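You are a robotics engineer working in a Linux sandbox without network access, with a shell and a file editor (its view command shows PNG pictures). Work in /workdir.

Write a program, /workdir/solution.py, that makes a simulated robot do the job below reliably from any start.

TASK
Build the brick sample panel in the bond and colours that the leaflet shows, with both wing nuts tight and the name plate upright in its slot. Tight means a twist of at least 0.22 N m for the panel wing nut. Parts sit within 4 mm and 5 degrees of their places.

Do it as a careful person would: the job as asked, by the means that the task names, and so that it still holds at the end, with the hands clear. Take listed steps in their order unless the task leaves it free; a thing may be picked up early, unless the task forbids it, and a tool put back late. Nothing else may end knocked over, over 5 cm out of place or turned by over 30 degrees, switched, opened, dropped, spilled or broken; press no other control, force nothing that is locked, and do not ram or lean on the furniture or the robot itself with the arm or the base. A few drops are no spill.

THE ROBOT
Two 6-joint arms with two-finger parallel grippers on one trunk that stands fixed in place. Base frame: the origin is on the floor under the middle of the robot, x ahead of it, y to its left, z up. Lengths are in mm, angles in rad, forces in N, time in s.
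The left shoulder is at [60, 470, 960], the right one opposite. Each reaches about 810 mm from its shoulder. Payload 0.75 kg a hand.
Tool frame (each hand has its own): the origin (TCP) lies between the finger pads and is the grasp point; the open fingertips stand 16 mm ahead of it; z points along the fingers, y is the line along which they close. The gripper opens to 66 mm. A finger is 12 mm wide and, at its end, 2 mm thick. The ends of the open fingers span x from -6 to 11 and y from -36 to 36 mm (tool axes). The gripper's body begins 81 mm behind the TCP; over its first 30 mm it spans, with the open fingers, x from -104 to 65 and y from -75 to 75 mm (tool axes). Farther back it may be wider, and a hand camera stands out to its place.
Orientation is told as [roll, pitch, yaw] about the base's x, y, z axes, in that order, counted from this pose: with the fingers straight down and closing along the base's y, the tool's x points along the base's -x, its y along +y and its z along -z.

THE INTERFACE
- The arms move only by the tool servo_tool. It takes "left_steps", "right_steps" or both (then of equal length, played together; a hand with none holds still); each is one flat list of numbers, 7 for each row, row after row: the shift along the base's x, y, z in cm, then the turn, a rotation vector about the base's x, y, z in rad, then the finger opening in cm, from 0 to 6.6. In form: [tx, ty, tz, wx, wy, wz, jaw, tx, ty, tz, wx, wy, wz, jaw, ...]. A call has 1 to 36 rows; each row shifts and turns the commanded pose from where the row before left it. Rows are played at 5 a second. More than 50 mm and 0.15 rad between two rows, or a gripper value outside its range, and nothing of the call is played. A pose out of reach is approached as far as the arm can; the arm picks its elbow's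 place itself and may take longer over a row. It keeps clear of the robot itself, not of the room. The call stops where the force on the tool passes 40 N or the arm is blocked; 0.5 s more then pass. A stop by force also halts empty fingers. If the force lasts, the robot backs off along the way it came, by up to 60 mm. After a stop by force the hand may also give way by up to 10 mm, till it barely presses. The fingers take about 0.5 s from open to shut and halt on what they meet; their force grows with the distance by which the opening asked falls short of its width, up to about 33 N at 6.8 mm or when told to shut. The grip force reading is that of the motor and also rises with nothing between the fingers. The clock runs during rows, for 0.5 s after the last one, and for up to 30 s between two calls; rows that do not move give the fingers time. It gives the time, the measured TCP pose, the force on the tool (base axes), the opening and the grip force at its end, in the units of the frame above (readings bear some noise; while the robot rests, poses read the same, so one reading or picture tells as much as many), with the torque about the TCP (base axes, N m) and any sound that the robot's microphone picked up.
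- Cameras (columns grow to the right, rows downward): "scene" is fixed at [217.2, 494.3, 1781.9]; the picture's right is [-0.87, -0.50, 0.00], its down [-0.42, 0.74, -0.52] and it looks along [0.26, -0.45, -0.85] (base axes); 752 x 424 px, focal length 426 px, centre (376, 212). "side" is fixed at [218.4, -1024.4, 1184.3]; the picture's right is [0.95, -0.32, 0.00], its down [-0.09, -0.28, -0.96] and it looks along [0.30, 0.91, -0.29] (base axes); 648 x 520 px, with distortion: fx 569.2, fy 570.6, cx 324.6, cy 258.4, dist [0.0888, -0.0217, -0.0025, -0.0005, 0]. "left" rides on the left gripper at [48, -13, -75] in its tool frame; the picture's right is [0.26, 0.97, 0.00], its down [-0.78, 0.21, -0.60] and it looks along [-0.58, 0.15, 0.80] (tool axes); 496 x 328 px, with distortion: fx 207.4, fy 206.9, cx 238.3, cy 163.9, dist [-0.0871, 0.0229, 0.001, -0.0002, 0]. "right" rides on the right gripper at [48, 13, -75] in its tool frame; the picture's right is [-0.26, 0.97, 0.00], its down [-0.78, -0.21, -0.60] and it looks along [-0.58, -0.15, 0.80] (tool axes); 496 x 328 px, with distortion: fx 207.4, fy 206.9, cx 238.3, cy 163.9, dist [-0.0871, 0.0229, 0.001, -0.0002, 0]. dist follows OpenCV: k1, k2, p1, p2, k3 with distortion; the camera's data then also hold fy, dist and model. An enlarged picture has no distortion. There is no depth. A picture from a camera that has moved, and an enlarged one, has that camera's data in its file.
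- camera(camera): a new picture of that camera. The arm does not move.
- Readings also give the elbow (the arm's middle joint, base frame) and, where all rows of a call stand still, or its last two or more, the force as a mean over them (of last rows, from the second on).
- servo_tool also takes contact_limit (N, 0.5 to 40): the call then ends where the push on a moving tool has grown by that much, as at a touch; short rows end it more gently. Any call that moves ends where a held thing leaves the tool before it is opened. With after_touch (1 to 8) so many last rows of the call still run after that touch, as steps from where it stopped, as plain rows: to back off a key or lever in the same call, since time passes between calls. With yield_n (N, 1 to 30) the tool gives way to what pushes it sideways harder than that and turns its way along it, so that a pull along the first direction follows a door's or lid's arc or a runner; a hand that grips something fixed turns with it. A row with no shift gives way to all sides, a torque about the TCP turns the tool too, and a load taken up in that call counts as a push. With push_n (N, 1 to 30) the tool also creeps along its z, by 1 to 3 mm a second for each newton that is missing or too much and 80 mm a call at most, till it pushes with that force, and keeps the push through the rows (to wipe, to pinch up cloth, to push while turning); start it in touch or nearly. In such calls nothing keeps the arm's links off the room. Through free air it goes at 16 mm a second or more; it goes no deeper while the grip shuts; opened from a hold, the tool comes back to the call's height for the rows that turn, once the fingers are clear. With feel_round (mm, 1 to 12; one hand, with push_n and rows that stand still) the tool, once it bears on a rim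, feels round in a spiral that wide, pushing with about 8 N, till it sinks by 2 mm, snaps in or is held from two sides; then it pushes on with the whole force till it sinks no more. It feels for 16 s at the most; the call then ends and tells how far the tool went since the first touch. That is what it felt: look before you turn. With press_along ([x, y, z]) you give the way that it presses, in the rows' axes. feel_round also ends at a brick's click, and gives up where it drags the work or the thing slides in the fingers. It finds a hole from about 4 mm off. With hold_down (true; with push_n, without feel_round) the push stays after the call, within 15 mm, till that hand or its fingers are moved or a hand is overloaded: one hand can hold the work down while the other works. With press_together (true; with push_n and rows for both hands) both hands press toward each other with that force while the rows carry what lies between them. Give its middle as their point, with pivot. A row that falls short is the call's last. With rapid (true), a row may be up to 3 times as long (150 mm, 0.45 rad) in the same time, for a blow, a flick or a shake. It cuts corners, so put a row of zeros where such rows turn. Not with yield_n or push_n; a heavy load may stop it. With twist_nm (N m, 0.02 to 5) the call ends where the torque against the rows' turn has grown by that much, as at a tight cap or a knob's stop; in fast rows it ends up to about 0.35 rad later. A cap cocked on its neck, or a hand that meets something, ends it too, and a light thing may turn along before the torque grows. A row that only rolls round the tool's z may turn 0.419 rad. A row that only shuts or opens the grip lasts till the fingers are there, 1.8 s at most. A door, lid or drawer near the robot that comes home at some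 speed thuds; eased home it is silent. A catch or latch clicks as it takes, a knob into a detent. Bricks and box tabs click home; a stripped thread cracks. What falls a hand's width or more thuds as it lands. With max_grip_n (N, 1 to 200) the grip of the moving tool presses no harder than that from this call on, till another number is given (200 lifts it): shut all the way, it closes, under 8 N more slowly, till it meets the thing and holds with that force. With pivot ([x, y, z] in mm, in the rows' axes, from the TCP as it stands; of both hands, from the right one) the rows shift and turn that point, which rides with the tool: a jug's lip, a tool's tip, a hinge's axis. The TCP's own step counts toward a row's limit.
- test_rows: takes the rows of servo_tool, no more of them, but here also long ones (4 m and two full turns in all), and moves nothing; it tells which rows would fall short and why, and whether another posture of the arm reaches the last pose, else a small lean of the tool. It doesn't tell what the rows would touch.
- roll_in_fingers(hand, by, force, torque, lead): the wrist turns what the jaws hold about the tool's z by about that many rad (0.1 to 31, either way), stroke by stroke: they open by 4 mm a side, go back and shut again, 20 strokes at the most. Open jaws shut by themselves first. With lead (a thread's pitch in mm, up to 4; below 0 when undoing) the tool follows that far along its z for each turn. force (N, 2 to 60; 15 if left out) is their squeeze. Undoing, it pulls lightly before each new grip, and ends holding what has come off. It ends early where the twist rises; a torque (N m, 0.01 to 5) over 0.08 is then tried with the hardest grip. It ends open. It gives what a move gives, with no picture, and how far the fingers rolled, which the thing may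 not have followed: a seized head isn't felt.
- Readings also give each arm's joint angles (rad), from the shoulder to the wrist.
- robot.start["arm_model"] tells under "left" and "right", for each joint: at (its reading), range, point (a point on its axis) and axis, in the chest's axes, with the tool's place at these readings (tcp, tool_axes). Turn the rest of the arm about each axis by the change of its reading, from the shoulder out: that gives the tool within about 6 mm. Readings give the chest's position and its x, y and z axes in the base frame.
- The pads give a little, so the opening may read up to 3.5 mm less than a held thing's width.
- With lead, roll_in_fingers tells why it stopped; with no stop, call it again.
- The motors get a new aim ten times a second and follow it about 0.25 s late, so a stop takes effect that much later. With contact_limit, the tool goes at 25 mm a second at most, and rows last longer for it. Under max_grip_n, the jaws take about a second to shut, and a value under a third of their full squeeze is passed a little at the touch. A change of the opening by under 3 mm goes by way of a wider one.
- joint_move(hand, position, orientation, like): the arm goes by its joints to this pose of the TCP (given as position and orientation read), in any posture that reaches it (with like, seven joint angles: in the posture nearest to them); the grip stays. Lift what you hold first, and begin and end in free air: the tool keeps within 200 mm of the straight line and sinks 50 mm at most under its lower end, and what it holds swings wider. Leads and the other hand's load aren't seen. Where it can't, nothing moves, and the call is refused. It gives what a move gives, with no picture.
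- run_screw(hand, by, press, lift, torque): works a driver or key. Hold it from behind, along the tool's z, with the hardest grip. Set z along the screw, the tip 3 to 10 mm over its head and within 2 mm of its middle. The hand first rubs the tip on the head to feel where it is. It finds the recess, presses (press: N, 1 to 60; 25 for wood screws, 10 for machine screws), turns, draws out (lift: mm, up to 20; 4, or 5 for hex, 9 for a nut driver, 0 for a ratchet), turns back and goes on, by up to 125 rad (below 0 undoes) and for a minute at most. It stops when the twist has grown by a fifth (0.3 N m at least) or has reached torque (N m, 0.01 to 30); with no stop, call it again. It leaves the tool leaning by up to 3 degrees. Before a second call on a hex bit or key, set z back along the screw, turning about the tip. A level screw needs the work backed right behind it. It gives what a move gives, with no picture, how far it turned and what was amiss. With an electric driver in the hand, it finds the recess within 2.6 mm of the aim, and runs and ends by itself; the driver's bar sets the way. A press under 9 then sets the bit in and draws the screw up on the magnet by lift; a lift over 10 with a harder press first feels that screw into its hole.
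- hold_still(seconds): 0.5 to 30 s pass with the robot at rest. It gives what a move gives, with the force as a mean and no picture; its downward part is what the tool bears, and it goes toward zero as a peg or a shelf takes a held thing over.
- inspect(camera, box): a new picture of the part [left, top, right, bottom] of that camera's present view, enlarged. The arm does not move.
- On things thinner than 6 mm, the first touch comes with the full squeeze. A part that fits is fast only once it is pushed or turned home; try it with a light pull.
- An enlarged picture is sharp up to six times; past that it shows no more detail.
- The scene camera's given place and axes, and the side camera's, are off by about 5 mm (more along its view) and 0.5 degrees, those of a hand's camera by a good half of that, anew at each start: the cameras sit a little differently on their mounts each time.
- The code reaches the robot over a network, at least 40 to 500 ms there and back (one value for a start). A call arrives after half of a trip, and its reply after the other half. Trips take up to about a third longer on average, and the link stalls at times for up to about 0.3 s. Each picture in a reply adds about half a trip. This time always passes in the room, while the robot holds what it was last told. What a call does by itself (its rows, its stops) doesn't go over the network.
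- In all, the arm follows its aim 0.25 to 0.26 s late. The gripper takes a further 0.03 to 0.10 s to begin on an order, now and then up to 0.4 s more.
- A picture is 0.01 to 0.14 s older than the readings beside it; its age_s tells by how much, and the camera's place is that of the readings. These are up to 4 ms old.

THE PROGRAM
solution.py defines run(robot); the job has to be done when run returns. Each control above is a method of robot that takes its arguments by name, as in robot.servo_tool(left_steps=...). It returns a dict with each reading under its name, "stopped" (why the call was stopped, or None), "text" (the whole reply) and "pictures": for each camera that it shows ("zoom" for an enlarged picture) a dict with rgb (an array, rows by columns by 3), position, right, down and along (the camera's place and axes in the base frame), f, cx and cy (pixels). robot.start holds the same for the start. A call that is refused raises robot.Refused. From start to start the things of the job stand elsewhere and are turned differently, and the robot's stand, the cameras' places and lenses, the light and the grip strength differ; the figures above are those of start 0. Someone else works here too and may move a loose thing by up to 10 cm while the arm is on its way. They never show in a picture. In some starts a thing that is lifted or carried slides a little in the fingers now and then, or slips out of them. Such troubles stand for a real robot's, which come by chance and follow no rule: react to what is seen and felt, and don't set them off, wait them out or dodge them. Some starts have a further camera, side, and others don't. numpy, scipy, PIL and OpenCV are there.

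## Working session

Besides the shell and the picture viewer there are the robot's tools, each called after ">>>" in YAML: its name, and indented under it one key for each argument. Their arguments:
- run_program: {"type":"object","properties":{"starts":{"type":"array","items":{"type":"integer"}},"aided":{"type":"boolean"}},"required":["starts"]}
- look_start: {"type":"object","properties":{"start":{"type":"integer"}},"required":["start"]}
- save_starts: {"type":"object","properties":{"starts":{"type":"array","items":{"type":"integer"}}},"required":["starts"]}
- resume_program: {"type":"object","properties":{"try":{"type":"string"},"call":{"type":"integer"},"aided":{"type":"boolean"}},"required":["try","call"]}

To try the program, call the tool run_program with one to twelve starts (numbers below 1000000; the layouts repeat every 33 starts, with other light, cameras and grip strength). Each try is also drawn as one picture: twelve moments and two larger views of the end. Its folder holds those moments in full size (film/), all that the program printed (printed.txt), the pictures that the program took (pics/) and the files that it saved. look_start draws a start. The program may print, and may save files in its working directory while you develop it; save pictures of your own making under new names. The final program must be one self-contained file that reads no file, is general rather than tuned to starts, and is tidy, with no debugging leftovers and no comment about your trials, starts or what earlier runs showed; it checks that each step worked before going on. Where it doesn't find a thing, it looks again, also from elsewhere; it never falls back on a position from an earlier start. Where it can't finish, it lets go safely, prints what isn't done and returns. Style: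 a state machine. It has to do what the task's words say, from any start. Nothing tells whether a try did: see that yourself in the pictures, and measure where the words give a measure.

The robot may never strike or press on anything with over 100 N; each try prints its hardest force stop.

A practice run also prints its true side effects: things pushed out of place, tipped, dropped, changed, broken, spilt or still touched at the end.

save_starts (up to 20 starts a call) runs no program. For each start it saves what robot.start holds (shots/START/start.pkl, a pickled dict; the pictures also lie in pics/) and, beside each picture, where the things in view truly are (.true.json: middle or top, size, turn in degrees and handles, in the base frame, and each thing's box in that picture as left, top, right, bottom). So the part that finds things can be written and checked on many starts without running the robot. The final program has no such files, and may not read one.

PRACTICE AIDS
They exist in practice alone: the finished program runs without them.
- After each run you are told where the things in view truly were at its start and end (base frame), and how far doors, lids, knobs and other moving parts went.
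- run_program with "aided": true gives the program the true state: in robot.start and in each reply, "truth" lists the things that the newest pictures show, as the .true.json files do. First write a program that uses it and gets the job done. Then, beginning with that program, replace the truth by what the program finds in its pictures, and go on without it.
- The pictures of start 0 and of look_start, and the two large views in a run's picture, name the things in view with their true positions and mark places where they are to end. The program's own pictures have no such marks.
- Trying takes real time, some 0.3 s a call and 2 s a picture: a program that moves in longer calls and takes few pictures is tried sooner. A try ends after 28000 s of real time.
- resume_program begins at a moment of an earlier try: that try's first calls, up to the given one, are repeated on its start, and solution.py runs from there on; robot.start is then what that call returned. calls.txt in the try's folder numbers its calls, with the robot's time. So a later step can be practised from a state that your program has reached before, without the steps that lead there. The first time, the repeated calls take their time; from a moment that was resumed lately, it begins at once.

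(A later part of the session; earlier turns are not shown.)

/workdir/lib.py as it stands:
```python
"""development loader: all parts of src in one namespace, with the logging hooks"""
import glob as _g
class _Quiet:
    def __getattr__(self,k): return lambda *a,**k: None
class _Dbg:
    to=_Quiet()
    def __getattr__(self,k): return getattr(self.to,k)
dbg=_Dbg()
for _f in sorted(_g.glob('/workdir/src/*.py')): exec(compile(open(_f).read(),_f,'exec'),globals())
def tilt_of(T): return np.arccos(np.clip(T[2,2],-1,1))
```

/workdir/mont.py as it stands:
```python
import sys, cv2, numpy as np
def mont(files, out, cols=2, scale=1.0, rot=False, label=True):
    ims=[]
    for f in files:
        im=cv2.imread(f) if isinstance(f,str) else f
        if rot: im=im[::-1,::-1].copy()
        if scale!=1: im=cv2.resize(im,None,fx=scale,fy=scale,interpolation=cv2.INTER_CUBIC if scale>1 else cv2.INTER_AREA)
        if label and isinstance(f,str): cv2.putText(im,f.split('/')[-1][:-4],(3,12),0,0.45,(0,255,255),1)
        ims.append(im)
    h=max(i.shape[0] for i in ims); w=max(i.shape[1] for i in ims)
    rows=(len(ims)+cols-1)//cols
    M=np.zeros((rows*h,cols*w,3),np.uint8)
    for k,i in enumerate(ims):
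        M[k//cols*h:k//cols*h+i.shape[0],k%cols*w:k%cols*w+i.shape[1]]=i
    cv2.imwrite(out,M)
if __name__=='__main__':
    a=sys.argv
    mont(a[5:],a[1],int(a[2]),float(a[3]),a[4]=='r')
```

```bash
cd /workdir; cat src/76_nuts* src/80_job*; cat sol_full.py; cat build.py
```

```text
# A wing nut. No wrist gets above the rods, so a level hand swings round the rod, a quarter turn at a time,
# with the wings in turn along its fingers and across them.
SWING_LEAN,SWING,SWING_JAW,PITCH,MOST_STROKES=87*DEG,45*DEG,58.,1.25,50
TWIST,SOFT_GRIP,FULL_GRIP=0.3,16.,200.
def bend_wrist(hand,way,jaw):
    """Takes the wrist through its straight posture, in the free air near the hand's home."""
    if hand.wrist!=way:
        q=np.array([0.25,-0.25,2.05,0,0.3*hand.wrist,0]); hand.travel(hand.pose_at(q),jaw)
        hand.play(list(np.linspace(hand.q,hand.q*[1,1,1,1,-1,1],5)[1:]))
    if hand.wrist!=way: raise Trouble(f'the {hand.name} wrist does not bend over')
def rod_foot(hand): return apply(hand.world.base.pose,[0,hand.side*ROD_Y,0])
def facing(hand): return azimuth_to(hand,rod_foot(hand))
def at_wings(hand,swing,height):
    """The level tool round a nut whose underside is at this height, with its pads above the rod's tip."""
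    foot=rod_foot(hand)
    return tool_with(pointing(facing(hand)+swing,SWING_LEAN),[FINGERTIP[0],0,-2],np.r_[foot[:2],max(height+22,foot[2]+ROD_TOP+9.5)])
def nut_grips(leans): return [tool_with(pointing(azimuth,lean*DEG),FINGERTIP-7*EZ,17*EZ) for lean in leans for azimuth in (0,np.pi)]
def hub_grips():
    return [top_grip(HUB_HEIGHT,HUB_HEIGHT-2-5.4*abs(np.sin(tilt)),tilt,side) for tilt in np.array([25,-25,40,-40,0])*DEG for side in (1,-1)]

class NutStep(Step):
    def __init__(self,world,name):
        super().__init__(world,'nut',f'the {name} wing nut'); self.hand=world.hands[name]; self.tight,self.idle_twists=False,[]
    def seat(self): return self.world.base.pose@place(0,self.hand.side*ROD_Y,course_floor(len(COURSES)))
    def focus(self): return rod_foot(self.hand)+ROD_TOP*EZ,90
    def height(self): return self.part.pose[2,3]-self.seat()[2,3]
    def fetch(self):
        nearest=min(self.stock(),key=lambda nut:norm(nut.pose[:3,3]-shoulder(self.hand.side)))
        grips=[grip for grip in nut_grips((48,52,42,36,30)) if self.swing_in(grip)>0]
        self.part=fetch(self.hand,[nearest],grips,lambda hand:nut_grips((30,15,45,0))+hub_grips())
    def on_rod(self,swing,z,grip=None):
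        """The tool's pose when the nut in this grip, or the one that is held, is upright at z over the rod's tip."""
        tip=rod_foot(self.hand)+ROD_TOP*EZ; T=place(*tip+z*EZ)@(inverse(self.part.local) if grip is None else grip)
        return turned(T,rz(facing(self.hand)+swing-np.arctan2(T[1,2],T[0,2])),tip)
    def swing_in(self,grip):
        """How far to each side the hand can swing round the rod in this grip."""
        for swing in np.arange(30,5,-5)*DEG:
            poses=[self.on_rod(swing,z,grip) for z in (20,-8)]+[back(self.on_rod(-swing,-8,grip),distance) for distance in (0,45)]
            if self.hand.room_at(poses,54)>2: return swing
        return 0.
    def fit(self):
        self.start_on_rod(); self.run_down()
    def start_on_rod(self):
        world,hand,nut=self.world,self.hand,self.part; tip=rod_foot(hand)+ROD_TOP*EZ
        swing=self.swing_in(inverse(nut.local)); dbg.say('swing',swing/DEG)
        watch(hand.other,[tip,tip+30*EZ],tip+[-130,-170*hand.side,50],room_needed(hand,[self.on_rod(k*swing,z) for k in (-1,1) for z in (0,60)]))
        hand.travel(self.on_rod(swing,20)); nut.loosen(pad_doubt(inverse(nut.local),2,5)); self.look(); dbg.say('nut',nut.pose[:3,3]-tip,tilt_of(nut.pose)/DEG,nut.match)
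        for _ in range(4):
            hand.settle(self.on_rod(swing,4),[nut.local[:3,3]],0.7,3); self.look(); dbg.say('nut',nut.pose[:3,3]-tip,tilt_of(nut.pose)/DEG,nut.match); hand.settle(self.on_rod(swing,3),[nut.local[:3,3]],0.7,2)
            hand.move(self.on_rod(swing,-9),step=3,touch=True); nut.loosen(pad_doubt(inverse(nut.local),1,3)); self.look(); dbg.say('nut',nut.pose[:3,3]-tip,tilt_of(nut.pose)/DEG,nut.match)
            if nut.pose[2,3]<tip[2]-1.5 and norm(nut.pose[:2,3]-tip[:2])<2.5: break
        else: raise Trouble('the wing nut does not go on its rod')
        hand.move(self.on_rod(-swing,-9),touch=True); dbg.state(hand,'turned')
        let_go(hand,place(*tip-6*EZ,yaw_of(nut.pose)),doubt_of((0.3,0.3,1.5),(1,1,6)),world.base)
        hand.grip(54); hand.move(back(hand.pose,45),step=15,touch=True); self.look(); dbg.say('nut',nut.pose[:3,3]-tip,tilt_of(nut.pose)/DEG,nut.match)
    def run_down(self):
        """Spins the nut down till it stalls, and then turns it on slowly till its twist is felt."""
        hand,nut=self.hand,self.part; stalled=self.tight=False
        hand.other.travel(home(hand.other)); bend_wrist(hand,-1,SWING_JAW)
        hand.travel(back(at_wings(hand,0,nut.pose[2,3]+5),60),SWING_JAW); self.find_nut(); hand.move(at_wings(hand,0,nut.pose[2,3]),step=20)
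        for number in range(MOST_STROKES):
            if stalled:
                self.tight=self.tighten(); hand.grip(SWING_JAW,2,max_grip_n=FULL_GRIP); self.find_nut(); stalled=False
                if self.tight: break
            else:
                stalled=not self.spin(); hand.play([hand.q]*2+self.arc(SWING),SWING_JAW,max_grip_n=FULL_GRIP)
                if stalled or number%8==7:
                    lag=self.find_nut(); stalled=lag>10*DEG or stalled and self.height()<3
        hand.move(back(hand.pose,60),step=20); bend_wrist(hand,1,SWING_JAW)
    def swing(self): return wrap(np.arctan2(*self.hand.pose[1::-1,2])-facing(self.hand))
    def wings(self):
        """A swing at which the wings lie along the fingers."""
        return yaw_of(self.part.pose)+np.pi/2-facing(self.hand)
    def joints_at(self,swing): return self.hand.joints_for(at_wings(self.hand,swing,self.part.pose[2,3]))
    def arc(self,end,turn=0.135):
        qs=list(map(self.joints_at,np.linspace(self.swing(),end,int(abs(end-self.swing())/turn)+2)[1:]))
        if any(q is None for q in qs): raise Trouble(f'the {self.hand.name} hand cannot swing round the rod')
        return qs
    def twist(self): return self.hand.reading('wrist_torque')[2]
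    def note_turn(self,turn):
        self.part.put(self.part.pose@place(0,0,turn*PITCH/2/np.pi,turn),doubt_of((0.2,0.2,0.5),(0.3,0.3,5)),self.world.base)
    def spin(self):
        """One quick stroke; tells whether the nut has followed. Along the wings a soft grip limits the twist, across them the pads slip."""
        hand=self.hand; square=wrap(self.wings()-25*DEG,np.pi/2)+25*DEG; along=abs(wrap(self.wings()-square,np.pi))<np.pi/4
        if abs(self.swing()-min(square,SWING))>5*DEG: hand.play(self.arc(min(square,SWING)))
        dbg.say('start',self.swing()/DEG,square/DEG,along,(hand.pose-at_wings(hand,self.swing(),self.part.pose[2,3]))[:3,3],np.array(hand.reading('wrist_torque'))*100)
        aims=[hand.aim]*2+hand.aims(self.arc(-SWING))[0][1:]
        most=TWIST if along or self.height()>1.2 else TWIST/2
        why=hand.send(aims+aims[-1:],[0]*(len(aims)+1),twist_nm=most,max_grip_n=SOFT_GRIP if along else FULL_GRIP); dbg.state(hand,f'end at {self.swing()/DEG:.0f} {why}')
        if hand.gap<1:
            self.find()
            raise Trouble(f'the fingers have missed {self.name}')
        self.note_turn(self.swing()-square); followed=not why and (hand.gap<WING_THICK-0.15 if along else hand.gap>33)
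        if followed: self.idle_twists.append(self.twist())
        return followed
    def tighten(self):
        """One stroke in small steps, in which the squeeze, too, turns the nut onward; tells whether the nut's twist was felt."""
        hand=self.hand; step=8*DEG; idle=np.median(self.idle_twists or [0.15])
        wide=next((swing for swing in (55*DEG,50*DEG) if all(self.joints_at(k*(swing+DEG)) is not None for k in (-1,1))),SWING)
        wings=(self.wings()+wide-step)%np.pi-wide+step; start=min(wings,wide); along=wings-start<55*DEG
        hand.play(self.arc(start)); hand.grip(0,max_grip_n=SOFT_GRIP if along else FULL_GRIP); dbg.state(hand,f'tighten {wings/DEG:.0f} {start/DEG:.0f} {idle}')
        for swing in np.linspace(start,-wide,int((start+wide)/step)+2)[1:]:
            hand.play(self.arc(swing,0.05),touch=True); dbg.state(hand,f'at {self.swing()/DEG:.0f}')
            if self.twist()-idle>TWIST: break
        self.note_turn(self.swing()-start-(wings-start)*(hand.gap<WING_THICK+4))
        return self.twist()-idle>TWIST
    def find_nut(self):
        """Looks at the nut on its rod; gives the angle by which it is not where the hand has turned it."""
        world,hand,nut=self.world,self.hand,self.part; yaw=yaw_of(nut.pose); doubt=doubt_of((0.2,0.2,0.8),(0.3,0.3,5))
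        poses=[place(*rod_foot(hand)[:2],max(nut.pose[2,3],self.seat()[2,3]),yaw+turn) for turn in np.arange(0,180,15)*DEG]
        nut.put(poses[0],doubt/2,world.base); world.locate(nut,poses,doubt,{hand.name:world.picture(hand.name)})
        dbg.say('height',self.height(),'lag',wrap(yaw_of(nut.pose)-yaw,np.pi)/DEG,nut.match); dbg.true(nut)
        return abs(wrap(yaw_of(nut.pose)-yaw,np.pi))
    def check(self): return self.tight and self.height()<3.5
    def passable(self): return self.tight
    def mend(self): self.run_down()
# The job as a state machine
def panel_steps(world):
    for course,kinds in enumerate(COURSES):
        slips=[SlipStep(world,course,number) for number in range(len(kinds))]
        yield from slips+[RailStep(world,course,slips)]

class Job:
    """Each state is a method that returns the next state. A trouble in any state leads to recover."""
    def __init__(self,robot):
        self.world=world=World(robot); self.troubles=0
        self.steps=[*panel_steps(world),PlateStep(world),NutStep(world,'right'),NutStep(world,'left')]
    @property
    def step(self): return self.steps[0]
    def run(self):
        state=self.start
        while state is not None:
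            try: dbg.say('STATE',state.__name__,self.steps and self.step.name); state=state()
            except (Trouble,self.world.robot.Refused) as trouble:
                print(f'Trouble: {trouble}'); dbg.trouble(self); state=self.after_trouble(state)
        for step in self.steps: print(f'Not done: {step.name}')
    def after_trouble(self,state):
        if state in (self.give_up,self.finish): return self.finish if state==self.give_up else None
        self.troubles+=1; self.step.troubles+=1
        return self.recover if self.step.troubles<=4 and self.troubles<=12 else self.give_up
    def start(self):
        for hand in self.world.hands.values():
            self.world.learn(hand.name,self.world.lenses[hand.name],hand.fingers); hand.take_over()
        return self.survey
    def survey(self):
        survey(self.world)
        return self.choose
    def choose(self):
        if not self.steps: return self.finish
        part=self.step.part
        if part not in self.world.things: return self.review if self.step.below else self.fetch
        return self.check if part.parent is self.world.base else self.fit if part.parent is self.step.hand else self.fetch
    def review(self):
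        """Before a rail goes on, looks whether its slips still stand, and takes up again the step of one that does not."""
        self.world.look('scene',*self.step.focus()); dbg.say('review',*[step.part.match for step in self.step.below])
        doubtful=[step for step in self.step.below if step.part.match is not None and step.part.match<0.18]
        self.step.below=[]; self.steps[:0]=doubtful
        return self.choose
    def fetch(self):
        self.step.fetch()
        return self.fit
    def fit(self):
        self.step.fit()
        return self.check
    def check(self):
        if not self.step.check():
            if self.step.mends<2: return self.mend
            if not self.step.passable(): return self.give_up
        self.steps.pop(0); dbg.mark(self.world)
        return self.choose
    def mend(self):
        self.step.mends+=1; self.step.mend()
        return self.check
    def recover(self):
        """Keeps a part that is still held for fitting, for another try; else clears the hands and looks over the table."""
        for hand in self.world.hands.values(): drop_lost(hand)
        step=self.step
        if step.part is not None and step.part.parent in (step.hand,self.world.base) and step.part in self.world.things: return self.choose
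        for hand in self.world.hands.values(): clear(hand)
        return self.survey
    def give_up(self):
        for hand in self.world.hands.values(): drop_lost(hand); clear(hand)
        return self.finish
    def finish(self):
        for hand in self.world.hands.values(): hand.travel(home(hand))
        return None

def drop_lost(hand):
    """Forgets a thing that has left the fingers."""
    if has_lost(hand): hand.world.things.remove(hand.held); hand.load=0.; hand.grip(10)
def clear(hand):
    """Leaves a hand empty, a little back from where it was and with its wrist bent the usual way."""
    if hand.held is not None: set_aside(hand,lambda spot:True)
    elif hand.jaw==0 and hand.gap>1.5: hand.grip(hand.gap+14)
    if hand.clearance()(hand.q)<10: hand.move(back(hand.pose,40),step=15,touch=True)
    bend_wrist(hand,1,None)
def run(robot): Job(robot).run()
import sys; sys.path.insert(0,'/workdir')
from dev import *
def run(robot): session(robot,test)
def test(robot): Job(robot).run()
"""src/*.py -> one formatted file without the logging hooks.  build.py [out]"""
import ast,glob,io,re,sys,textwrap,tokenize,collections
W=120; P=ast._Precedence
class Strip(ast.NodeTransformer):
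    def visit_Expr(s,n):
        v=n.value
        return None if isinstance(v,ast.Call) and isinstance(v.func,ast.Attribute) and getattr(v.func.value,'id','')=='dbg' else n
def names(n): return {ast.unparse(x) for x in ast.walk(n) if isinstance(x,(ast.Name,ast.Attribute))}
def split_assign(n):
    if isinstance(n,ast.Assign) and len(n.targets)==1 and isinstance(n.targets[0],ast.Tuple) and isinstance(n.value,ast.Tuple):
        T,V=n.targets[0].elts,n.value.elts
        if len(T)==len(V) and not any(isinstance(x,ast.Starred) for x in T+V) and all(isinstance(t,ast.Name) or len(T)<3 or not any(isinstance(c,ast.Call) for v in V for c in ast.walk(v)) for t in T):
            if all(isinstance(t,ast.Name) or not any(isinstance(c,ast.Call) for v in V[i+1:] for c in ast.walk(v)) for i,t in enumerate(T)) and not any(ast.unparse(t) in names(v) for i,t in enumerate(T) for v in V[i+1:]):
                return [ast.copy_location(ast.Assign([t],v),n) for t,v in zip(T,V)]
    return [n]
def tidy(node,depth=0):
    for field in ('body','orelse','finalbody','handlers'):
        body=getattr(node,field,None)
        if isinstance(body,list):
            new=[]
            for n in body:
                tidy(n,depth+1); new+=split_assign(n) if isinstance(n,ast.Assign) and (depth==0 or len(ast.unparse(n))+4*depth>96) else [n]
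            setattr(node,field,new)
class U(ast._Unparser):
    def visit_Return(s,n):
        if n.value: s.set_precedence(P.TUPLE,n.value)
        super().visit_Return(n)
    def visit_Assign(s,n):
        if isinstance(n.targets[0],ast.Tuple): s.set_precedence(P.TUPLE,n.value)
        super().visit_Assign(n)
    def visit_Call(s,n):
        if len(n.args)==1 and isinstance(n.args[0],ast.GeneratorExp) and not n.keywords:
            s.set_precedence(P.ATOM,n.func); s.traverse(n.func); s.traverse(n.args[0])
        else: super().visit_Call(n)
    def visit_BoolOp(s,n):
        op=s.boolops[n.op.__class__.__name__]; pr=s.boolop_precedence[op]
        with s.require_parens(pr,n):
            def one(v): s.set_precedence(P.NOT,v); s.traverse(v)
            s.interleave(lambda:s.write(f' {op} '),one,n.values)
def tokens(text):
    out=[]; skip=0
    for t in tokenize.generate_tokens(io.StringIO('('+text+')').readline):
        if t.type==tokenize.FSTRING_START:
            skip+=1
            if skip==1: a=t.start[1]-1
        elif t.type==tokenize.FSTRING_END:
            skip-=1
            if skip==0: out.append(('str',a,t.end[1]-1))
        elif not skip and t.string.strip(): out.append((t.string,t.start[1]-1,t.end[1]-1))
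    return out[1:-1]
def scan(text):
    """top-level break points by priority, and top-level bracket pairs"""
    d=0; breaks=collections.defaultdict(list); pairs=[]; toks=tokens(text); comp=False; lam=False; loop=False
    for i,(t,a,b) in enumerate(toks):
        if t in '([{' :
            if d==0: o=a
            d+=1
        elif t in ')]}':
            d-=1
            if d==0: pairs.append((o,a))
        elif d==0:
            spaced=text[a-1:a]==' ' and text[b:b+1]==' '
            if t=='lambda': lam=True
            elif t==':' and lam: lam=False
            elif lam: pass
            elif t=='for': comp=loop=True; breaks[0].append(a)
            elif t=='in' and loop: loop=False
            elif t=='if' and comp: breaks[0].append(a)
            elif t==',' and not loop: breaks[1].append(b)
            elif t=='else': breaks[2].append(a)
            elif t=='if': breaks[2.5].append(a)
            elif t=='or': breaks[3].append(a)
            elif t=='and': breaks[4].append(a)
            elif t in ('<','>','<=','>=','==','!=') : breaks[5].append(a)
            elif t in ('|','&') and spaced: breaks[6].append(a)
            elif t in ('+','-') and spaced: breaks[7].append(a)
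            elif t in ('*','/','@') and spaced: breaks[8].append(a)
    return breaks,pairs
def packed(text,ind):
    """the inside of a bracket"""
    if ind+len(text)<=W: return [' '*ind+text]
    breaks,_=scan(text.rstrip(','))
    if not breaks: return opened(text,ind)
    cuts=[0]+breaks[min(breaks)]+[len(text)]; lines=[]; cur=''
    for a,b in zip(cuts,cuts[1:]):
        if cur and ind+len((cur+text[a:b]).strip())>W: lines.append(cur.strip()); cur=''
        cur+=text[a:b]
    lines.append(cur.strip())
    return sum(([' '*ind+l] if ind+len(l)<=W else packed(l,ind) if len(lines)>1 and scan(l.rstrip(','))[0] and not l.startswith(('for ','if ','else ','or ','and ')) else opened(l,ind) for l in lines),[])
def opened(text,ind):
    _,pairs=scan(text); best=None
    for a,b in pairs:
        if b>a+1 and ind+a+1<=W and ind+len(text)-b<=W:
            lines=[' '*ind+text[:a+1]]+packed(text[a+1:b],ind+4)+[' '*ind+text[b:]]; key=(max(map(len,lines))>W,len(lines),a-b)
            if best is None or key<best[0]: best=key,lines
    return best[1] if best else [' '*ind+text]
def fold(line):
    if len(line)<=W: return [line]
    text=line.lstrip(); ind=len(line)-len(text)
    if text.startswith('"""'): return textwrap.wrap(text,W,initial_indent=' '*ind,subsequent_indent=' '*ind)
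    options=[opened(text,ind)]; m=re.match(r'(return|if|elif|while) ',text); start=m.end() if m else None
    if start is None:
        d=0
        for t,a,b in tokens(text):
            d+=(t in '([{')-(t in ')]}')
            if d==0 and t in ('=','+=','-=','&=','*='): start=b+1
    if start and not text.startswith(('def ','for ')):
        tail=':' if text.endswith(':') else ''; body=text[start:len(text)-len(tail)]; breaks=scan(body)[0]
        if breaks: options.insert(0 if min(breaks)<5 else 1,[' '*ind+text[:start]+'(']+packed(body,ind+4)+[' '*ind+')'+tail])
    return min(options,key=lambda lines:(max(map(len,lines))>W,len(lines)-1.5*(lines is options[0])))
def build():
    out=[]; whole=[]
    for f in sorted(glob.glob('/workdir/src/*.py')):
        src=open(f).read(); tree=Strip().visit(ast.parse(src)); tidy(tree); whole+=tree.body
        head=' '.join(l[2:] for l in src.split('\n') if l.startswith('# ')); last=None
        if head: out+=['','']+textwrap.wrap(head,W,initial_indent='# ',subsequent_indent='# ')+['']
        for n in tree.body:
            big=isinstance(n,(ast.FunctionDef,ast.ClassDef))
            if isinstance(n,ast.Expr): out+=src[:src.index('"""',3)+3].split('\n')+['']; continue
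            if big or last: out+=['','']
            if isinstance(n,ast.Import) and n.names[0].name=='cv2': out.append('')
            lines=U().visit(n).strip('\n').split('\n'); nested=[]
            for i,l in enumerate(lines):
                ind=len(l)-len(l.lstrip())
                if l and nested and ind<=nested[-1]:
                    while nested and ind<=nested[-1]: nested.pop()
                    if out[-1]: out.append('')
                if l.lstrip().startswith('def '): nested.append(ind)
                if not l and lines[i-1].endswith(':'): continue
                out+=fold(l)
            last=big
    text=re.sub(r'\n{4,}','\n\n\n','\n'.join(out))+'\n'
    def plain(t):
        for n in ast.walk(t):
            if isinstance(n,ast.Expr) and isinstance(n.value,ast.Constant): n.value.value=' '.join(n.value.value.split())
        return ast.dump(t)
    assert plain(ast.parse(text))==plain(ast.Module(whole,[])),'changed'
    assert 'dbg' not in text
    tree=ast.parse(text); used=collections.Counter(n.id if isinstance(n,ast.Name) else n.attr for n in ast.walk(tree) if isinstance(n,(ast.Name,ast.Attribute)) and isinstance(n.ctx,ast.Load))
    for n in ast.walk(tree):
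        if isinstance(n,(ast.FunctionDef,ast.ClassDef)) and not used[n.name] and n.name[:2]!='__': print('unused',n.name)
        if isinstance(n,(ast.Name,ast.Attribute)) and isinstance(n.ctx,ast.Store) and not used[k:=getattr(n,'id',None) or n.attr] and k!='_': print('unused',k)
        if isinstance(n,ast.FunctionDef):
            load={x.id for x in ast.walk(n) if isinstance(x,ast.Name) and isinstance(x.ctx,ast.Load)}
            for k in {x.id for x in ast.walk(n) if isinstance(x,ast.Name) and isinstance(x.ctx,ast.Store)}|{a.arg for a in n.args.args}:
                if k not in load|{'_','self'}: print('unused in',n.name,k)
    print(len(text.split('\n')),'lines; too long:',[i+1 for i,l in enumerate(text.split('\n')) if len(l)>W])
    return text
if __name__=='__main__': open(sys.argv[1] if len(sys.argv)>1 else '/workdir/clean.py','w').write(build())
```

```bash
cd /workdir; nproc; free -g | head -2; for d in runs/0[2-5]*; do echo $d $(stat -c '%w' $d | cut -c12-19) $(stat -c '%y' $d/printed.txt 2>/dev/null| cut -c12-19); done; ./ov 53 | head -70
```

```text
2
               total        used        free      shared  buff/cache   available
Mem:               3           0           3           0           0           3
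runs/020_start0 20:03:30 20:03:31
runs/021_start0 20:07:44 20:07:45
runs/022_start0 20:12:22 20:12:24
runs/023_start0 20:13:54 20:13:55
runs/024_start0 20:16:42 20:16:43
runs/025_start0 20:26:44 20:26:45
runs/026_start2 20:30:05 20:30:06
runs/027_start0 20:33:23 20:33:24
runs/028_start0 20:49:45 20:49:46
runs/029_start0 20:54:28 20:54:30
runs/030_start0 20:57:35 20:57:36
runs/031_start0 21:01:50 21:02:43
runs/032_start0 21:03:26 21:03:27
runs/033_start0 21:04:56 21:04:57
runs/034_start0 21:05:52 21:05:53
runs/035_start2 21:19:34 21:19:35
runs/036_start2 21:30:13 21:30:14
runs/037_start0 22:04:22 22:04:23
runs/038_start0 22:14:34 22:14:36
runs/039_start0 22:39:39 22:39:41
runs/040_start0 22:53:29 22:53:31
runs/041_start0 23:12:05 23:12:06
runs/042_start1 23:26:43 23:26:44
runs/042_start11 23:26:43 23:26:45
runs/042_start12 23:27:30 23:27:32
runs/042_start14 23:26:44 23:26:45
runs/042_start17 23:27:03 23:27:05
runs/042_start4 23:27:32 23:27:33
runs/042_start5 23:27:05 23:27:06
runs/042_start6 23:26:42 23:26:43
runs/042_start8 23:27:05 23:27:06
runs/042_start9 23:27:07 23:27:08
runs/043_start14 23:35:33 23:35:35
runs/044_start34 00:15:18 00:15:19
runs/045_start34 00:19:54 00:19:55
runs/046_start34 00:30:31 00:30:32
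runs/047_start34 00:43:59 00:44:00
runs/048_start38 00:50:48 01:36:09
runs/049_start37 01:55:23 01:55:24
runs/050_start20 02:19:15 02:41:14
runs/051_start21 02:48:31 03:08:57
runs/052_start22 03:36:31 04:04:48
runs/053_start23 04:31:37 05:07:48ls: cannot access '/workdir/runs/53*': No such file or directory
grep: /log.txt: No such file or directory
```

```bash
cd /workdir; cat ov; sed -n 1,75p runs/053_start23/log.txt | cut -c1-260; cat dev.py
```

```text
#!/bin/bash
# overview of a run's log
d=$(ls -d /workdir/runs/${1:-*}* | tail -1)
grep -nE "MARK|STATE (rec|mend|give|fetch|fin)|TROUBLE|Trouble:|rel |pick|TEXT|missing|landed|RESYNC|RELOC|review " $d/log.txt | cut -c1-${2:-190}
#0 0s STATE start the full brown slip 1 of course 1
#0 0s look 0 left q0.75 n32 x1.2 hand[0.0 0.0 0.0][0.0 0.0 0.0]
#1 1s look 1 right q0.74 n30 x1.8 hand[0.0 0.0 0.0][0.0 0.0 0.0]
#2 2s STATE survey the full brown slip 1 of course 1
#6 10s look 2 scene q0.00 n0 x0.0
#6 10s doubtful
#6 10s found base [619.3 -10.0 740.0] -0.31 78.54
#6 10s found leaflet [667.0 -316.6 740.0] 2.64 15.14
#6 10s found rail [468.8 -1.1 740.0] -0.11 43.3
#6 10s found rail [412.6 -9.1 740.0] -2.06 37.3
#6 10s found rail [526.8 -13.3 740.0] -2.67 49.49
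#6 10s found rail [349.1 16.7 740.0] -1.5 29.1
#6 10s found full red [416.7 393.7 740.0] -1.54 31.47
#6 10s found full brown [357.0 362.5 740.0] 9.6 25.92
#6 10s found full brown [488.2 383.8 740.0] -2.03 26.87
#6 10s found full brown [478.0 -381.6 740.0] -1.33 9.25
#6 10s found full brown [408.3 -378.6 740.0] -8.23 9.05
#6 10s found full buff [339.0 -352.8 740.0] -8.43 5.48
#6 10s found half red [604.1 329.6 740.0] 9.97 13.77
#6 10s found half red [531.4 319.3 740.0] 1.46 11.95
#6 10s found half buff [530.0 -304.3 740.0] 10.5 4.42
#6 10s found half buff [607.5 -370.1 740.0] 0.92 2.56
#6 10s found plate [640.5 324.7 740.0] -0.43 8.52
#6 10s found nut [593.4 461.5 740.0] 26.15 4.64
#6 10s look 3 scene q0.64 n1175 x1.4
#8 45s look 4 left q0.62 n308 x1.6 hand[-1.5 0.4 0.5][0.5 0.1 -0.6]
#8 45s doubtful
#10 51s look 5 left q0.60 n236 x1.4 hand[0.4 0.8 1.6][-0.2 0.0 0.1]
#10 51s doubtful
#12 61s look 6 right q0.36 n232 x2.3 hand[1.2 -0.1 -3.2][4.3 0.7 -2.9]
#14 64s look 7 right q0.61 n383 x3.8 hand[-6.4 -0.8 6.1][0.8 0.2 -0.1]
#14 64s doubtful
#14 64s missing {'nut': 1}
#14 64s STATE choose the full brown slip 1 of course 1
#14 64s STATE fetch the full brown slip 1 of course 1
#14 64s left lean 14.0
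#14 64s right lean inf
#14 64s pick full brown left [352.5 365.1 740.0] z [0.0 -0.2 -1.0] skew 0.0
#16 73s look 8 left q0.61 n140 x1.9 hand[-0.5 0.0 0.1][0.2 0.3 -0.1]
#16 73s located full brown [5.0]
#16 73s confirm 0.5 brown
#16 73s seen full brown est [350.1 364.0 768.5] yaw 9.3 tilt 0.0
#18 75s look 9 left q0.60 n139 x1.3 hand[-0.7 0.3 -0.4][0.1 0.1 0.0]
#20 77s miss [0.6 -1.3 0.6]
#21 78s shut left [349.9 369.9 797.1] q [0.23 0.22 2.33 0.30 0.53 1.73] F [-0.6 -1.2 3.1] M [-0.08 -0.10 0.03] gap 20.0 23.3
#22 80s STATE fit the full brown slip 1 of course 1
#22 80s lean [18.0 18.0 4.0]
#26 89s look 10 right q0.56 n378 x2.4 hand[-0.6 -0.1 -0.2][0.0 0.0 0.0] full brown[0.7 -0.3 -6.0][0.7 -0.3 1.0] m0.61
#27 89s look 11 left q0.54 n248 x2.9 hand[-0.2 -2.1 1.3][-0.1 -0.3 -0.1] full brown[0.4 -3.5 0.5][-0.3 0.1 -0.8] m0.66
#27 89s hover full brown est [612.8 90.8 852.2] yaw 0.1 tilt 18.5
#27 89s lean [18.0 18.0 4.0]
#30 92s look 12 right q0.63 n267 x1.5 hand[-0.0 -0.1 0.2][-0.0 -0.0 0.0] full brown[0.2 1.2 -0.3][0.0 0.1 0.2] m0.75
#31 92s look 13 left q0.57 n226 x2.1 hand[-0.3 -0.7 -0.2][0.0 -0.1 -0.1] full brown[-0.5 -1.4 0.4][-0.1 0.1 -0.2] m0.63
#31 92s low full brown est [609.4 87.7 788.1] yaw -0.7 tilt 17.4
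#31 92s edge [-9.2 -8.7 -106.0 97.0 3.4 4.5]
#32 95s landed [-10.1 -9.2 -101.7 101.3 0.5 -0.4] 0 4 11
#35 100s STATE check the full brown slip 1 of course 1
#36 100s look 14 right q0.58 n373 x2.6 hand[0.1 -1.2 -0.5][-0.1 0.1 -0.1]
#37 100s look 15 left q0.55 n367 x2.0 hand[-0.0 -0.2 0.2][0.0 -0.1 0.0]
#37 100s stood full brown est [617.8 91.7 782.6] yaw -0.5 tilt 0.6
#37 100s rel [0.4 0.0 0.2] [-0.1 -0.6 0.1] 0.72
#37 100s MARK  real 177s
#37 100s STATE choose the full brown slip 2 of course 1
#37 100s STATE fetch the full brown slip 2 of course 1
#37 100s left lean inf
#37 100s right lean 12.0
#37 100s pick full brown right [472.6 -384.1 740.0] z [0.0 0.2 -1.0] skew 0.0
#39 107s look 16 right q0.42 n225 x3.6 hand[-1.1 -1.3 1.2][-0.2 -0.0 -0.3]
#39 107s located full brown [4.7]
#39 107s confirm 0.47 brown
#39 107s seen full brown est [472.9 -384.4 768.5] yaw -1.1 tilt 0.0
#41 108s look 17 right q0.43 n207 x2.1 hand[-0.2 -0.0 -0.0][0.1 -0.0 0.1]
#45 113s miss [-1.3 -0.1 -0.9]
#46 114s shut right [472.4 -390.7 796.7] q [0.12 0.52 1.79 0.21 0.83 1.48] F [3.6 0.0 0.8] M [-0.02 0.05 0.05] gap 20.0 22.7
#47 115s STATE fit the full brown slip 2 of course 1
import lib,pickle,time,glob,json,os,traceback
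from lib import *
np.set_printoptions(precision=2,suppress=True,linewidth=220)
def f1(a,n=1): return '['+' '.join(f'{v:.{n}f}' for v in np.ravel(a))+']'
class Log:
    def __init__(s,n=0,pics=True): s.f=open('log.txt','w'); s.n=n; s.k=0; s.rec=[]; s.truth=None; s.t=0; s.pics=pics; s.t0=time.time(); s.pic=None; s.w=None
    def say(s,*a): print(f'#{s.n} {s.t:.0f}s',*[f1(x) if isinstance(x,np.ndarray) else round(x,2) if isinstance(x,float) else x for x in a],file=s.f,flush=True)
    def called(s,w,c,a,r):
        s.n+=1; s.t=r.get('time',s.t); s.w=w
        if r.get('truth'): s.truth=r['truth']
        for p in r.get('pictures',{}).values(): s.pic=p
        extra=[l for l in r['text'].split('\n') if not l.startswith(('time','left_','right_','chest','pictures','truth','left joints','right joints','taken','stops so')) and 'an f, cx' not in l]
        if extra: s.say('TEXT',str(extra)[:260])
    def keep(s,w,name,view,tag=''):
        d=dict(view=view.__dict__|{'rgb':view.rgb.astype(np.uint8)},cam=name,tag=tag,eye=w.cameras[name].pose,scene=[(b.kind,b.pose) for b in w.bodies()],truth=s.truth,
            r={a:b for a,b in w.readings.items() if a not in('pictures','text','arm_model','truth')},n=s.n,load={h:w.hands[h].load for h in SIDE})
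        pickle.dump(d,open(f'shot{s.k:03d}.pkl','wb')); s.k+=1; return s.k-1
    def learnt(s,w,name,view,start,quality,n,size):
        k=s.keep(w,name,view); now=w.mean; B=[w.hands[h] for h in SIDE if h==name]+[t for t in w.things if t.parent in w.hands.values()]
        after=[b.pose for b in B]; w.mean=start; before=[b.pose for b in B]; w.mean=now
        s.say('look',k,name,f'q{quality:.2f} n{n} x{size:.1f}',*[f"{getattr(b,'kind','hand')}{f1(difference(a,c)[:3])}{f1(difference(a,c)[3:]/DEG)}"+(f' m{b.match:.2f}' if getattr(b,'match',None) is not None else '') for b,a,c in zip(B,before,after)])
    def played(s,h,start,qs,direction,touch,why):
        s.rec.append(dict(h=h.name,start=start,goal=qs[-1],q=h.q,aim=h.aim,d=direction,touch=touch,why=why,load=h.load,n=len(qs),F=h.reading('force'),M=h.reading('wrist_torque'),lag=h.lag.copy()))
    def snap(s,w,name,at=None,span=None,tag=''): s.say('snap',s.keep(w,name,w.picture(name,None if at is None else np.array(at,float),span),tag),name,tag)
    def state(s,h,tag=''): s.say(tag,h.name,h.pose[:3,3],'q',f1(h.q,2),'F',f1(h.reading('force')),'M',f1(h.reading('wrist_torque'),2),'gap',h.gap,h.reading('gripper_force'))
    def true(s,thing,tag=''):
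        c=apply(thing.pose,(thing.shape.low+thing.shape.high)/2); name={'full':'brick slip','half':'half brick slip','rail':'joint rail','plate':'name plate','nut':'panel wing nut'}[thing.kind.split()[0]]
        t=min([t for t in s.truth or [] if t['name']==name],key=lambda t:norm(t['centre']-c),default=None)
        s.say(tag,thing.kind,'est',c,f'yaw {yaw_of(thing.pose)/DEG:.1f} tilt {tilt_of(thing.pose)/DEG:.1f}',*(('| true',f1(t['centre'],0),wrap(t['yaw']+90,180),t['tilt']) if t and norm(t['centre']-c)<120 else ()))
    def mark(s,obj,tag=''):
        w=getattr(obj,'world',obj); keep=w.robot,w.readings; w.robot=None; w.readings={a:b for a,b in w.readings.items() if a!='pictures'}
        pickle.dump(obj,open(f'state{s.n:04d}.pkl','wb')); w.robot,w.readings=keep; s.say('MARK',tag,f'real {time.time()-s.t0:.0f}s')
    def rated(s,*a): pass
    def trouble(s,job): s.say('TROUBLE',traceback.format_exc()[-700:])
    def close(s): pickle.dump(s.rec,open('rec.pkl','wb'))
def restore(robot,run,n):
    obj=pickle.load(open(glob.glob(f'/workdir/runs/{run}*/state{n:04d}.pkl')[0],'rb')); w=getattr(obj,'world',obj); w.robot=robot
    if 'left_position' in robot.start: w.readings=robot.start
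    dbg.to.n=n; return obj
def session(robot,f):
    dbg.to=Log(); dbg.to.truth=robot.start.get('truth')
    try: f(robot)
    except Exception: dbg.say(traceback.format_exc()[-900:]); dbg.to.w and dbg.mark(dbg.to.w,'crash')
    finally: dbg.close()
def populate(w,truth,doubt=1.0):
    pl=[t for t in truth if t['name']=='name plate'][0]['centre']; B=place(pl[0]-20,pl[1]-335,740)
    w.base=w.add('base',B,lying(0.3,0.03)); w.table.parent,w.table.offset=w.base,np.eye(4); w.add('leaflet',place(35,-290,0),lying(15,2),w.base); rank={}
    for t in sorted(truth,key=lambda t:t['centre'][0]):
        T=place(*t['centre'][:2],740,wrap(np.radians(t['yaw']+90),np.pi)); left=t['centre'][1]>0; d=lying(0.4*doubt,0.35*doubt)
        if t['name']=='brick slip':
            k=rank[left]=rank.get(left,-1)+1; w.add('full '+(['buff','brown','brown'],['brown','red','brown'])[left][k],T,d)
        if t['name']=='half brick slip': w.add('half '+('red' if left else 'buff'),T,d)
        if t['name']=='joint rail': w.add('rail',T,d)
        if t['name']=='name plate': w.add('plate',frame(p=HOLDER_FLOOR*EZ),doubt_of((0.4,0.7,0.2),(0.1,2,0.4)),w.add('holder',T,d))
        if t['name']=='panel wing nut': w.add('nut',T,d)
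def begin(robot):
    w=World(robot); populate(w,robot.start['truth'])
    for h in w.hands.values(): w.learn(h.name,w.lenses[h.name],h.fingers)
    for n in w.lenses: w.learn(n,w.lenses[n])
    for h in w.hands.values(): h.take_over()
    return w,w.hands['left'],w.hands['right']
def last(k=-1): return sorted(glob.glob('/workdir/runs/*'))[k]
def rundir(run): return last() if run=='-' else glob.glob(f'/workdir/runs/{run}*')[0]
def load(run,i):
    d=pickle.load(open(f'{rundir(run)}/shot{i:03d}.pkl','rb')); v=View.__new__(View); v.__dict__.update(d['view']); v.rgb=v.rgb.astype(np.float32); d['view']=v; return d
def draw(view,eye,scene,scale=1.5,edges=True,gain=1,black=False):
    im=cv2.resize(np.clip(view.rgb[:,:,::-1]*gain,0,255).astype(np.uint8),None,fx=scale,fy=scale,interpolation=cv2.INTER_CUBIC if scale>1 else cv2.INTER_AREA)
    if edges:
        p=Pieces(view,eye,scene,range(len(scene)))
        if len(p):
            for n,h,k in zip(p.middle,p.half,matches(*p.steps(4,3))):
                a,b=[tuple((((view.pixel(n+s*h*0.6)+0.5)*scale-0.5)*16).astype(int)) for s in (-1,1)]
                cv2.line(im,a,b,(0,255,0) if k>0.25 else (255,0,255),1,cv2.LINE_AA,4)
    if black:
        px=np.mgrid[2:view.size[0]:6,2:view.size[1]:6].reshape(2,-1).T; k=cast(scene,eye[:3,3],view.rays(eye,px))[1]
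        for kind,col in (('black',(0,128,255)),('paper',(255,128,0))):
            for q in px[k==PAINT[kind]]: cv2.circle(im,tuple((q*scale).astype(int)),1,col,-1)
    return im
class Fake:
    """offline robot that only has a start"""
    def __init__(s,n): s.start=pickle.load(open(f'/workdir/shots/{n}/start.pkl','rb')); s.truth=[]; seen=set(); [ (s.truth.append(t),seen.add(str(t['centre']))) for f in sorted(glob.glob(f'/workdir/shots/{n}/pics/*.true.json')) for t in json.load(open(f))['things'] if str(t['centre']) not in seen]

def offline(quiet=False):
    """no robot: the joints go where they are told, and what is believed is true"""
    class Off(Log):
        def __init__(s): s.n=0; s.t=0; s.truth=None; s.rec=[]; s.w=None; s.looks=0
        def say(s,*a):
            if not quiet: print(f'{s.t:.0f}s',*[f1(x) if isinstance(x,np.ndarray) else round(x,2) if isinstance(x,float) else x for x in a])
        def mark(s,*a): pass
        def snap(s,*a,**k): pass
        def true(s,*a): pass
        def state(s,*a): pass
        def trouble(s,job): print(traceback.format_exc()[-700:])
        def close(s): pass
    dbg.to=Off()
    def send(h,aims,jaws,**o):
        r=h.world.readings=dict(h.world.readings); dbg.to.t+=0.7+0.2*len(h.rows(aims,jaws)); r['time']+=1; h.aim,h.jaw=aims[-1],jaws[-1]; gap=h.jaw; dbg.to.w=h.world
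        for t in h.world.things:
            if t.kind.split()[0] in MASS:
                T=inverse(t.pose)@h.pose; line=apply(T,FINGERTIP-4*EZ+np.arange(-35,35,0.25)[:,None]*EY)
                inside=((line>t.shape.low)&(line<t.shape.high)).all(1)
                if inside[90:190].any(): gap=max(gap,inside.sum()/4,20 if t.kind[:4]=='half' else 0)
        r[h.name+'_finger_gap']=gap
    def play(h,qs,jaw=None,touch=False,**o):
        aims=list(qs); h.aim=h.q; h.world.readings=dict(h.world.readings); h.world.readings[h.name+'_joint angles']=np.insert(qs[-1],2,0)
        return send(h,aims,np.broadcast_to(h.jaw if jaw is None else jaw,len(qs)))
    def learn(w,*a,**k):
        dbg.to.looks+=1
        for t in w.things: t.match=0.7
        return 0.7
    def locate(w,thing,poses,doubt,views): thing.match=0.7
    lib.hue_of=lambda *a:None
    World.locate=locate
    Hand.come_to_rest=lambda h:None
    Hand.send,Hand.play,Hand.take_over,World.learn,World.picture=send,play,lambda h:None,learn,lambda *a,**k:None
def fake_world(n):
    r=Fake(n); w=World(r); populate(w,r.truth); return w,w.hands['left'],w.hands['right']

def ld(run,i):
    d=pickle.load(open(f'/workdir/runs/{run}/shot{i:03d}.pkl','rb')); v=View.__new__(View); v.__dict__.update(d['view']); v.rgb=v.rgb.astype(np.float32); d['view']=v; return d
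```

```bash
cd /workdir; cat show.py; python3 show.py 053 "[6,7,16,17]" 2 1.8 e
```

```text
"""show.py run idx cols scale [flags: e edges, b black, g gain, f flip hand pictures] [out]"""
import sys
from dev import *
from mont import mont
a=sys.argv; fl=a[5] if len(a)>5 else ''
N=len(glob.glob(rundir(a[1])+"/shot*.pkl")); idx=range(N) if a[2]=="all" else eval(a[2]); ims=[]
for i in idx:
    c=load(a[1],i); v=c['view']; im=draw(v,c['eye'],[(shape_of(k),T) for k,T in c['scene']],float(a[4])*(1 if c['cam'] in SIDE else 496/v.size[0]),'e' in fl,min(2.5,130/v.rgb.mean()) if 'g' in fl else 1,'b' in fl)
    if c['cam'] in SIDE and c['eye'][2,1]>0.3: im=im[::-1,::-1].copy()
    cv2.putText(im,f"{i} {c['cam']} {c['tag']}",(3,14),0,0.5,(0,255,255),1); ims.append(im[:int(340*float(a[4]))] if 0 else im)
mont(ims,a[6] if len(a)>6 else 'v/a.png',int(a[3]))
```

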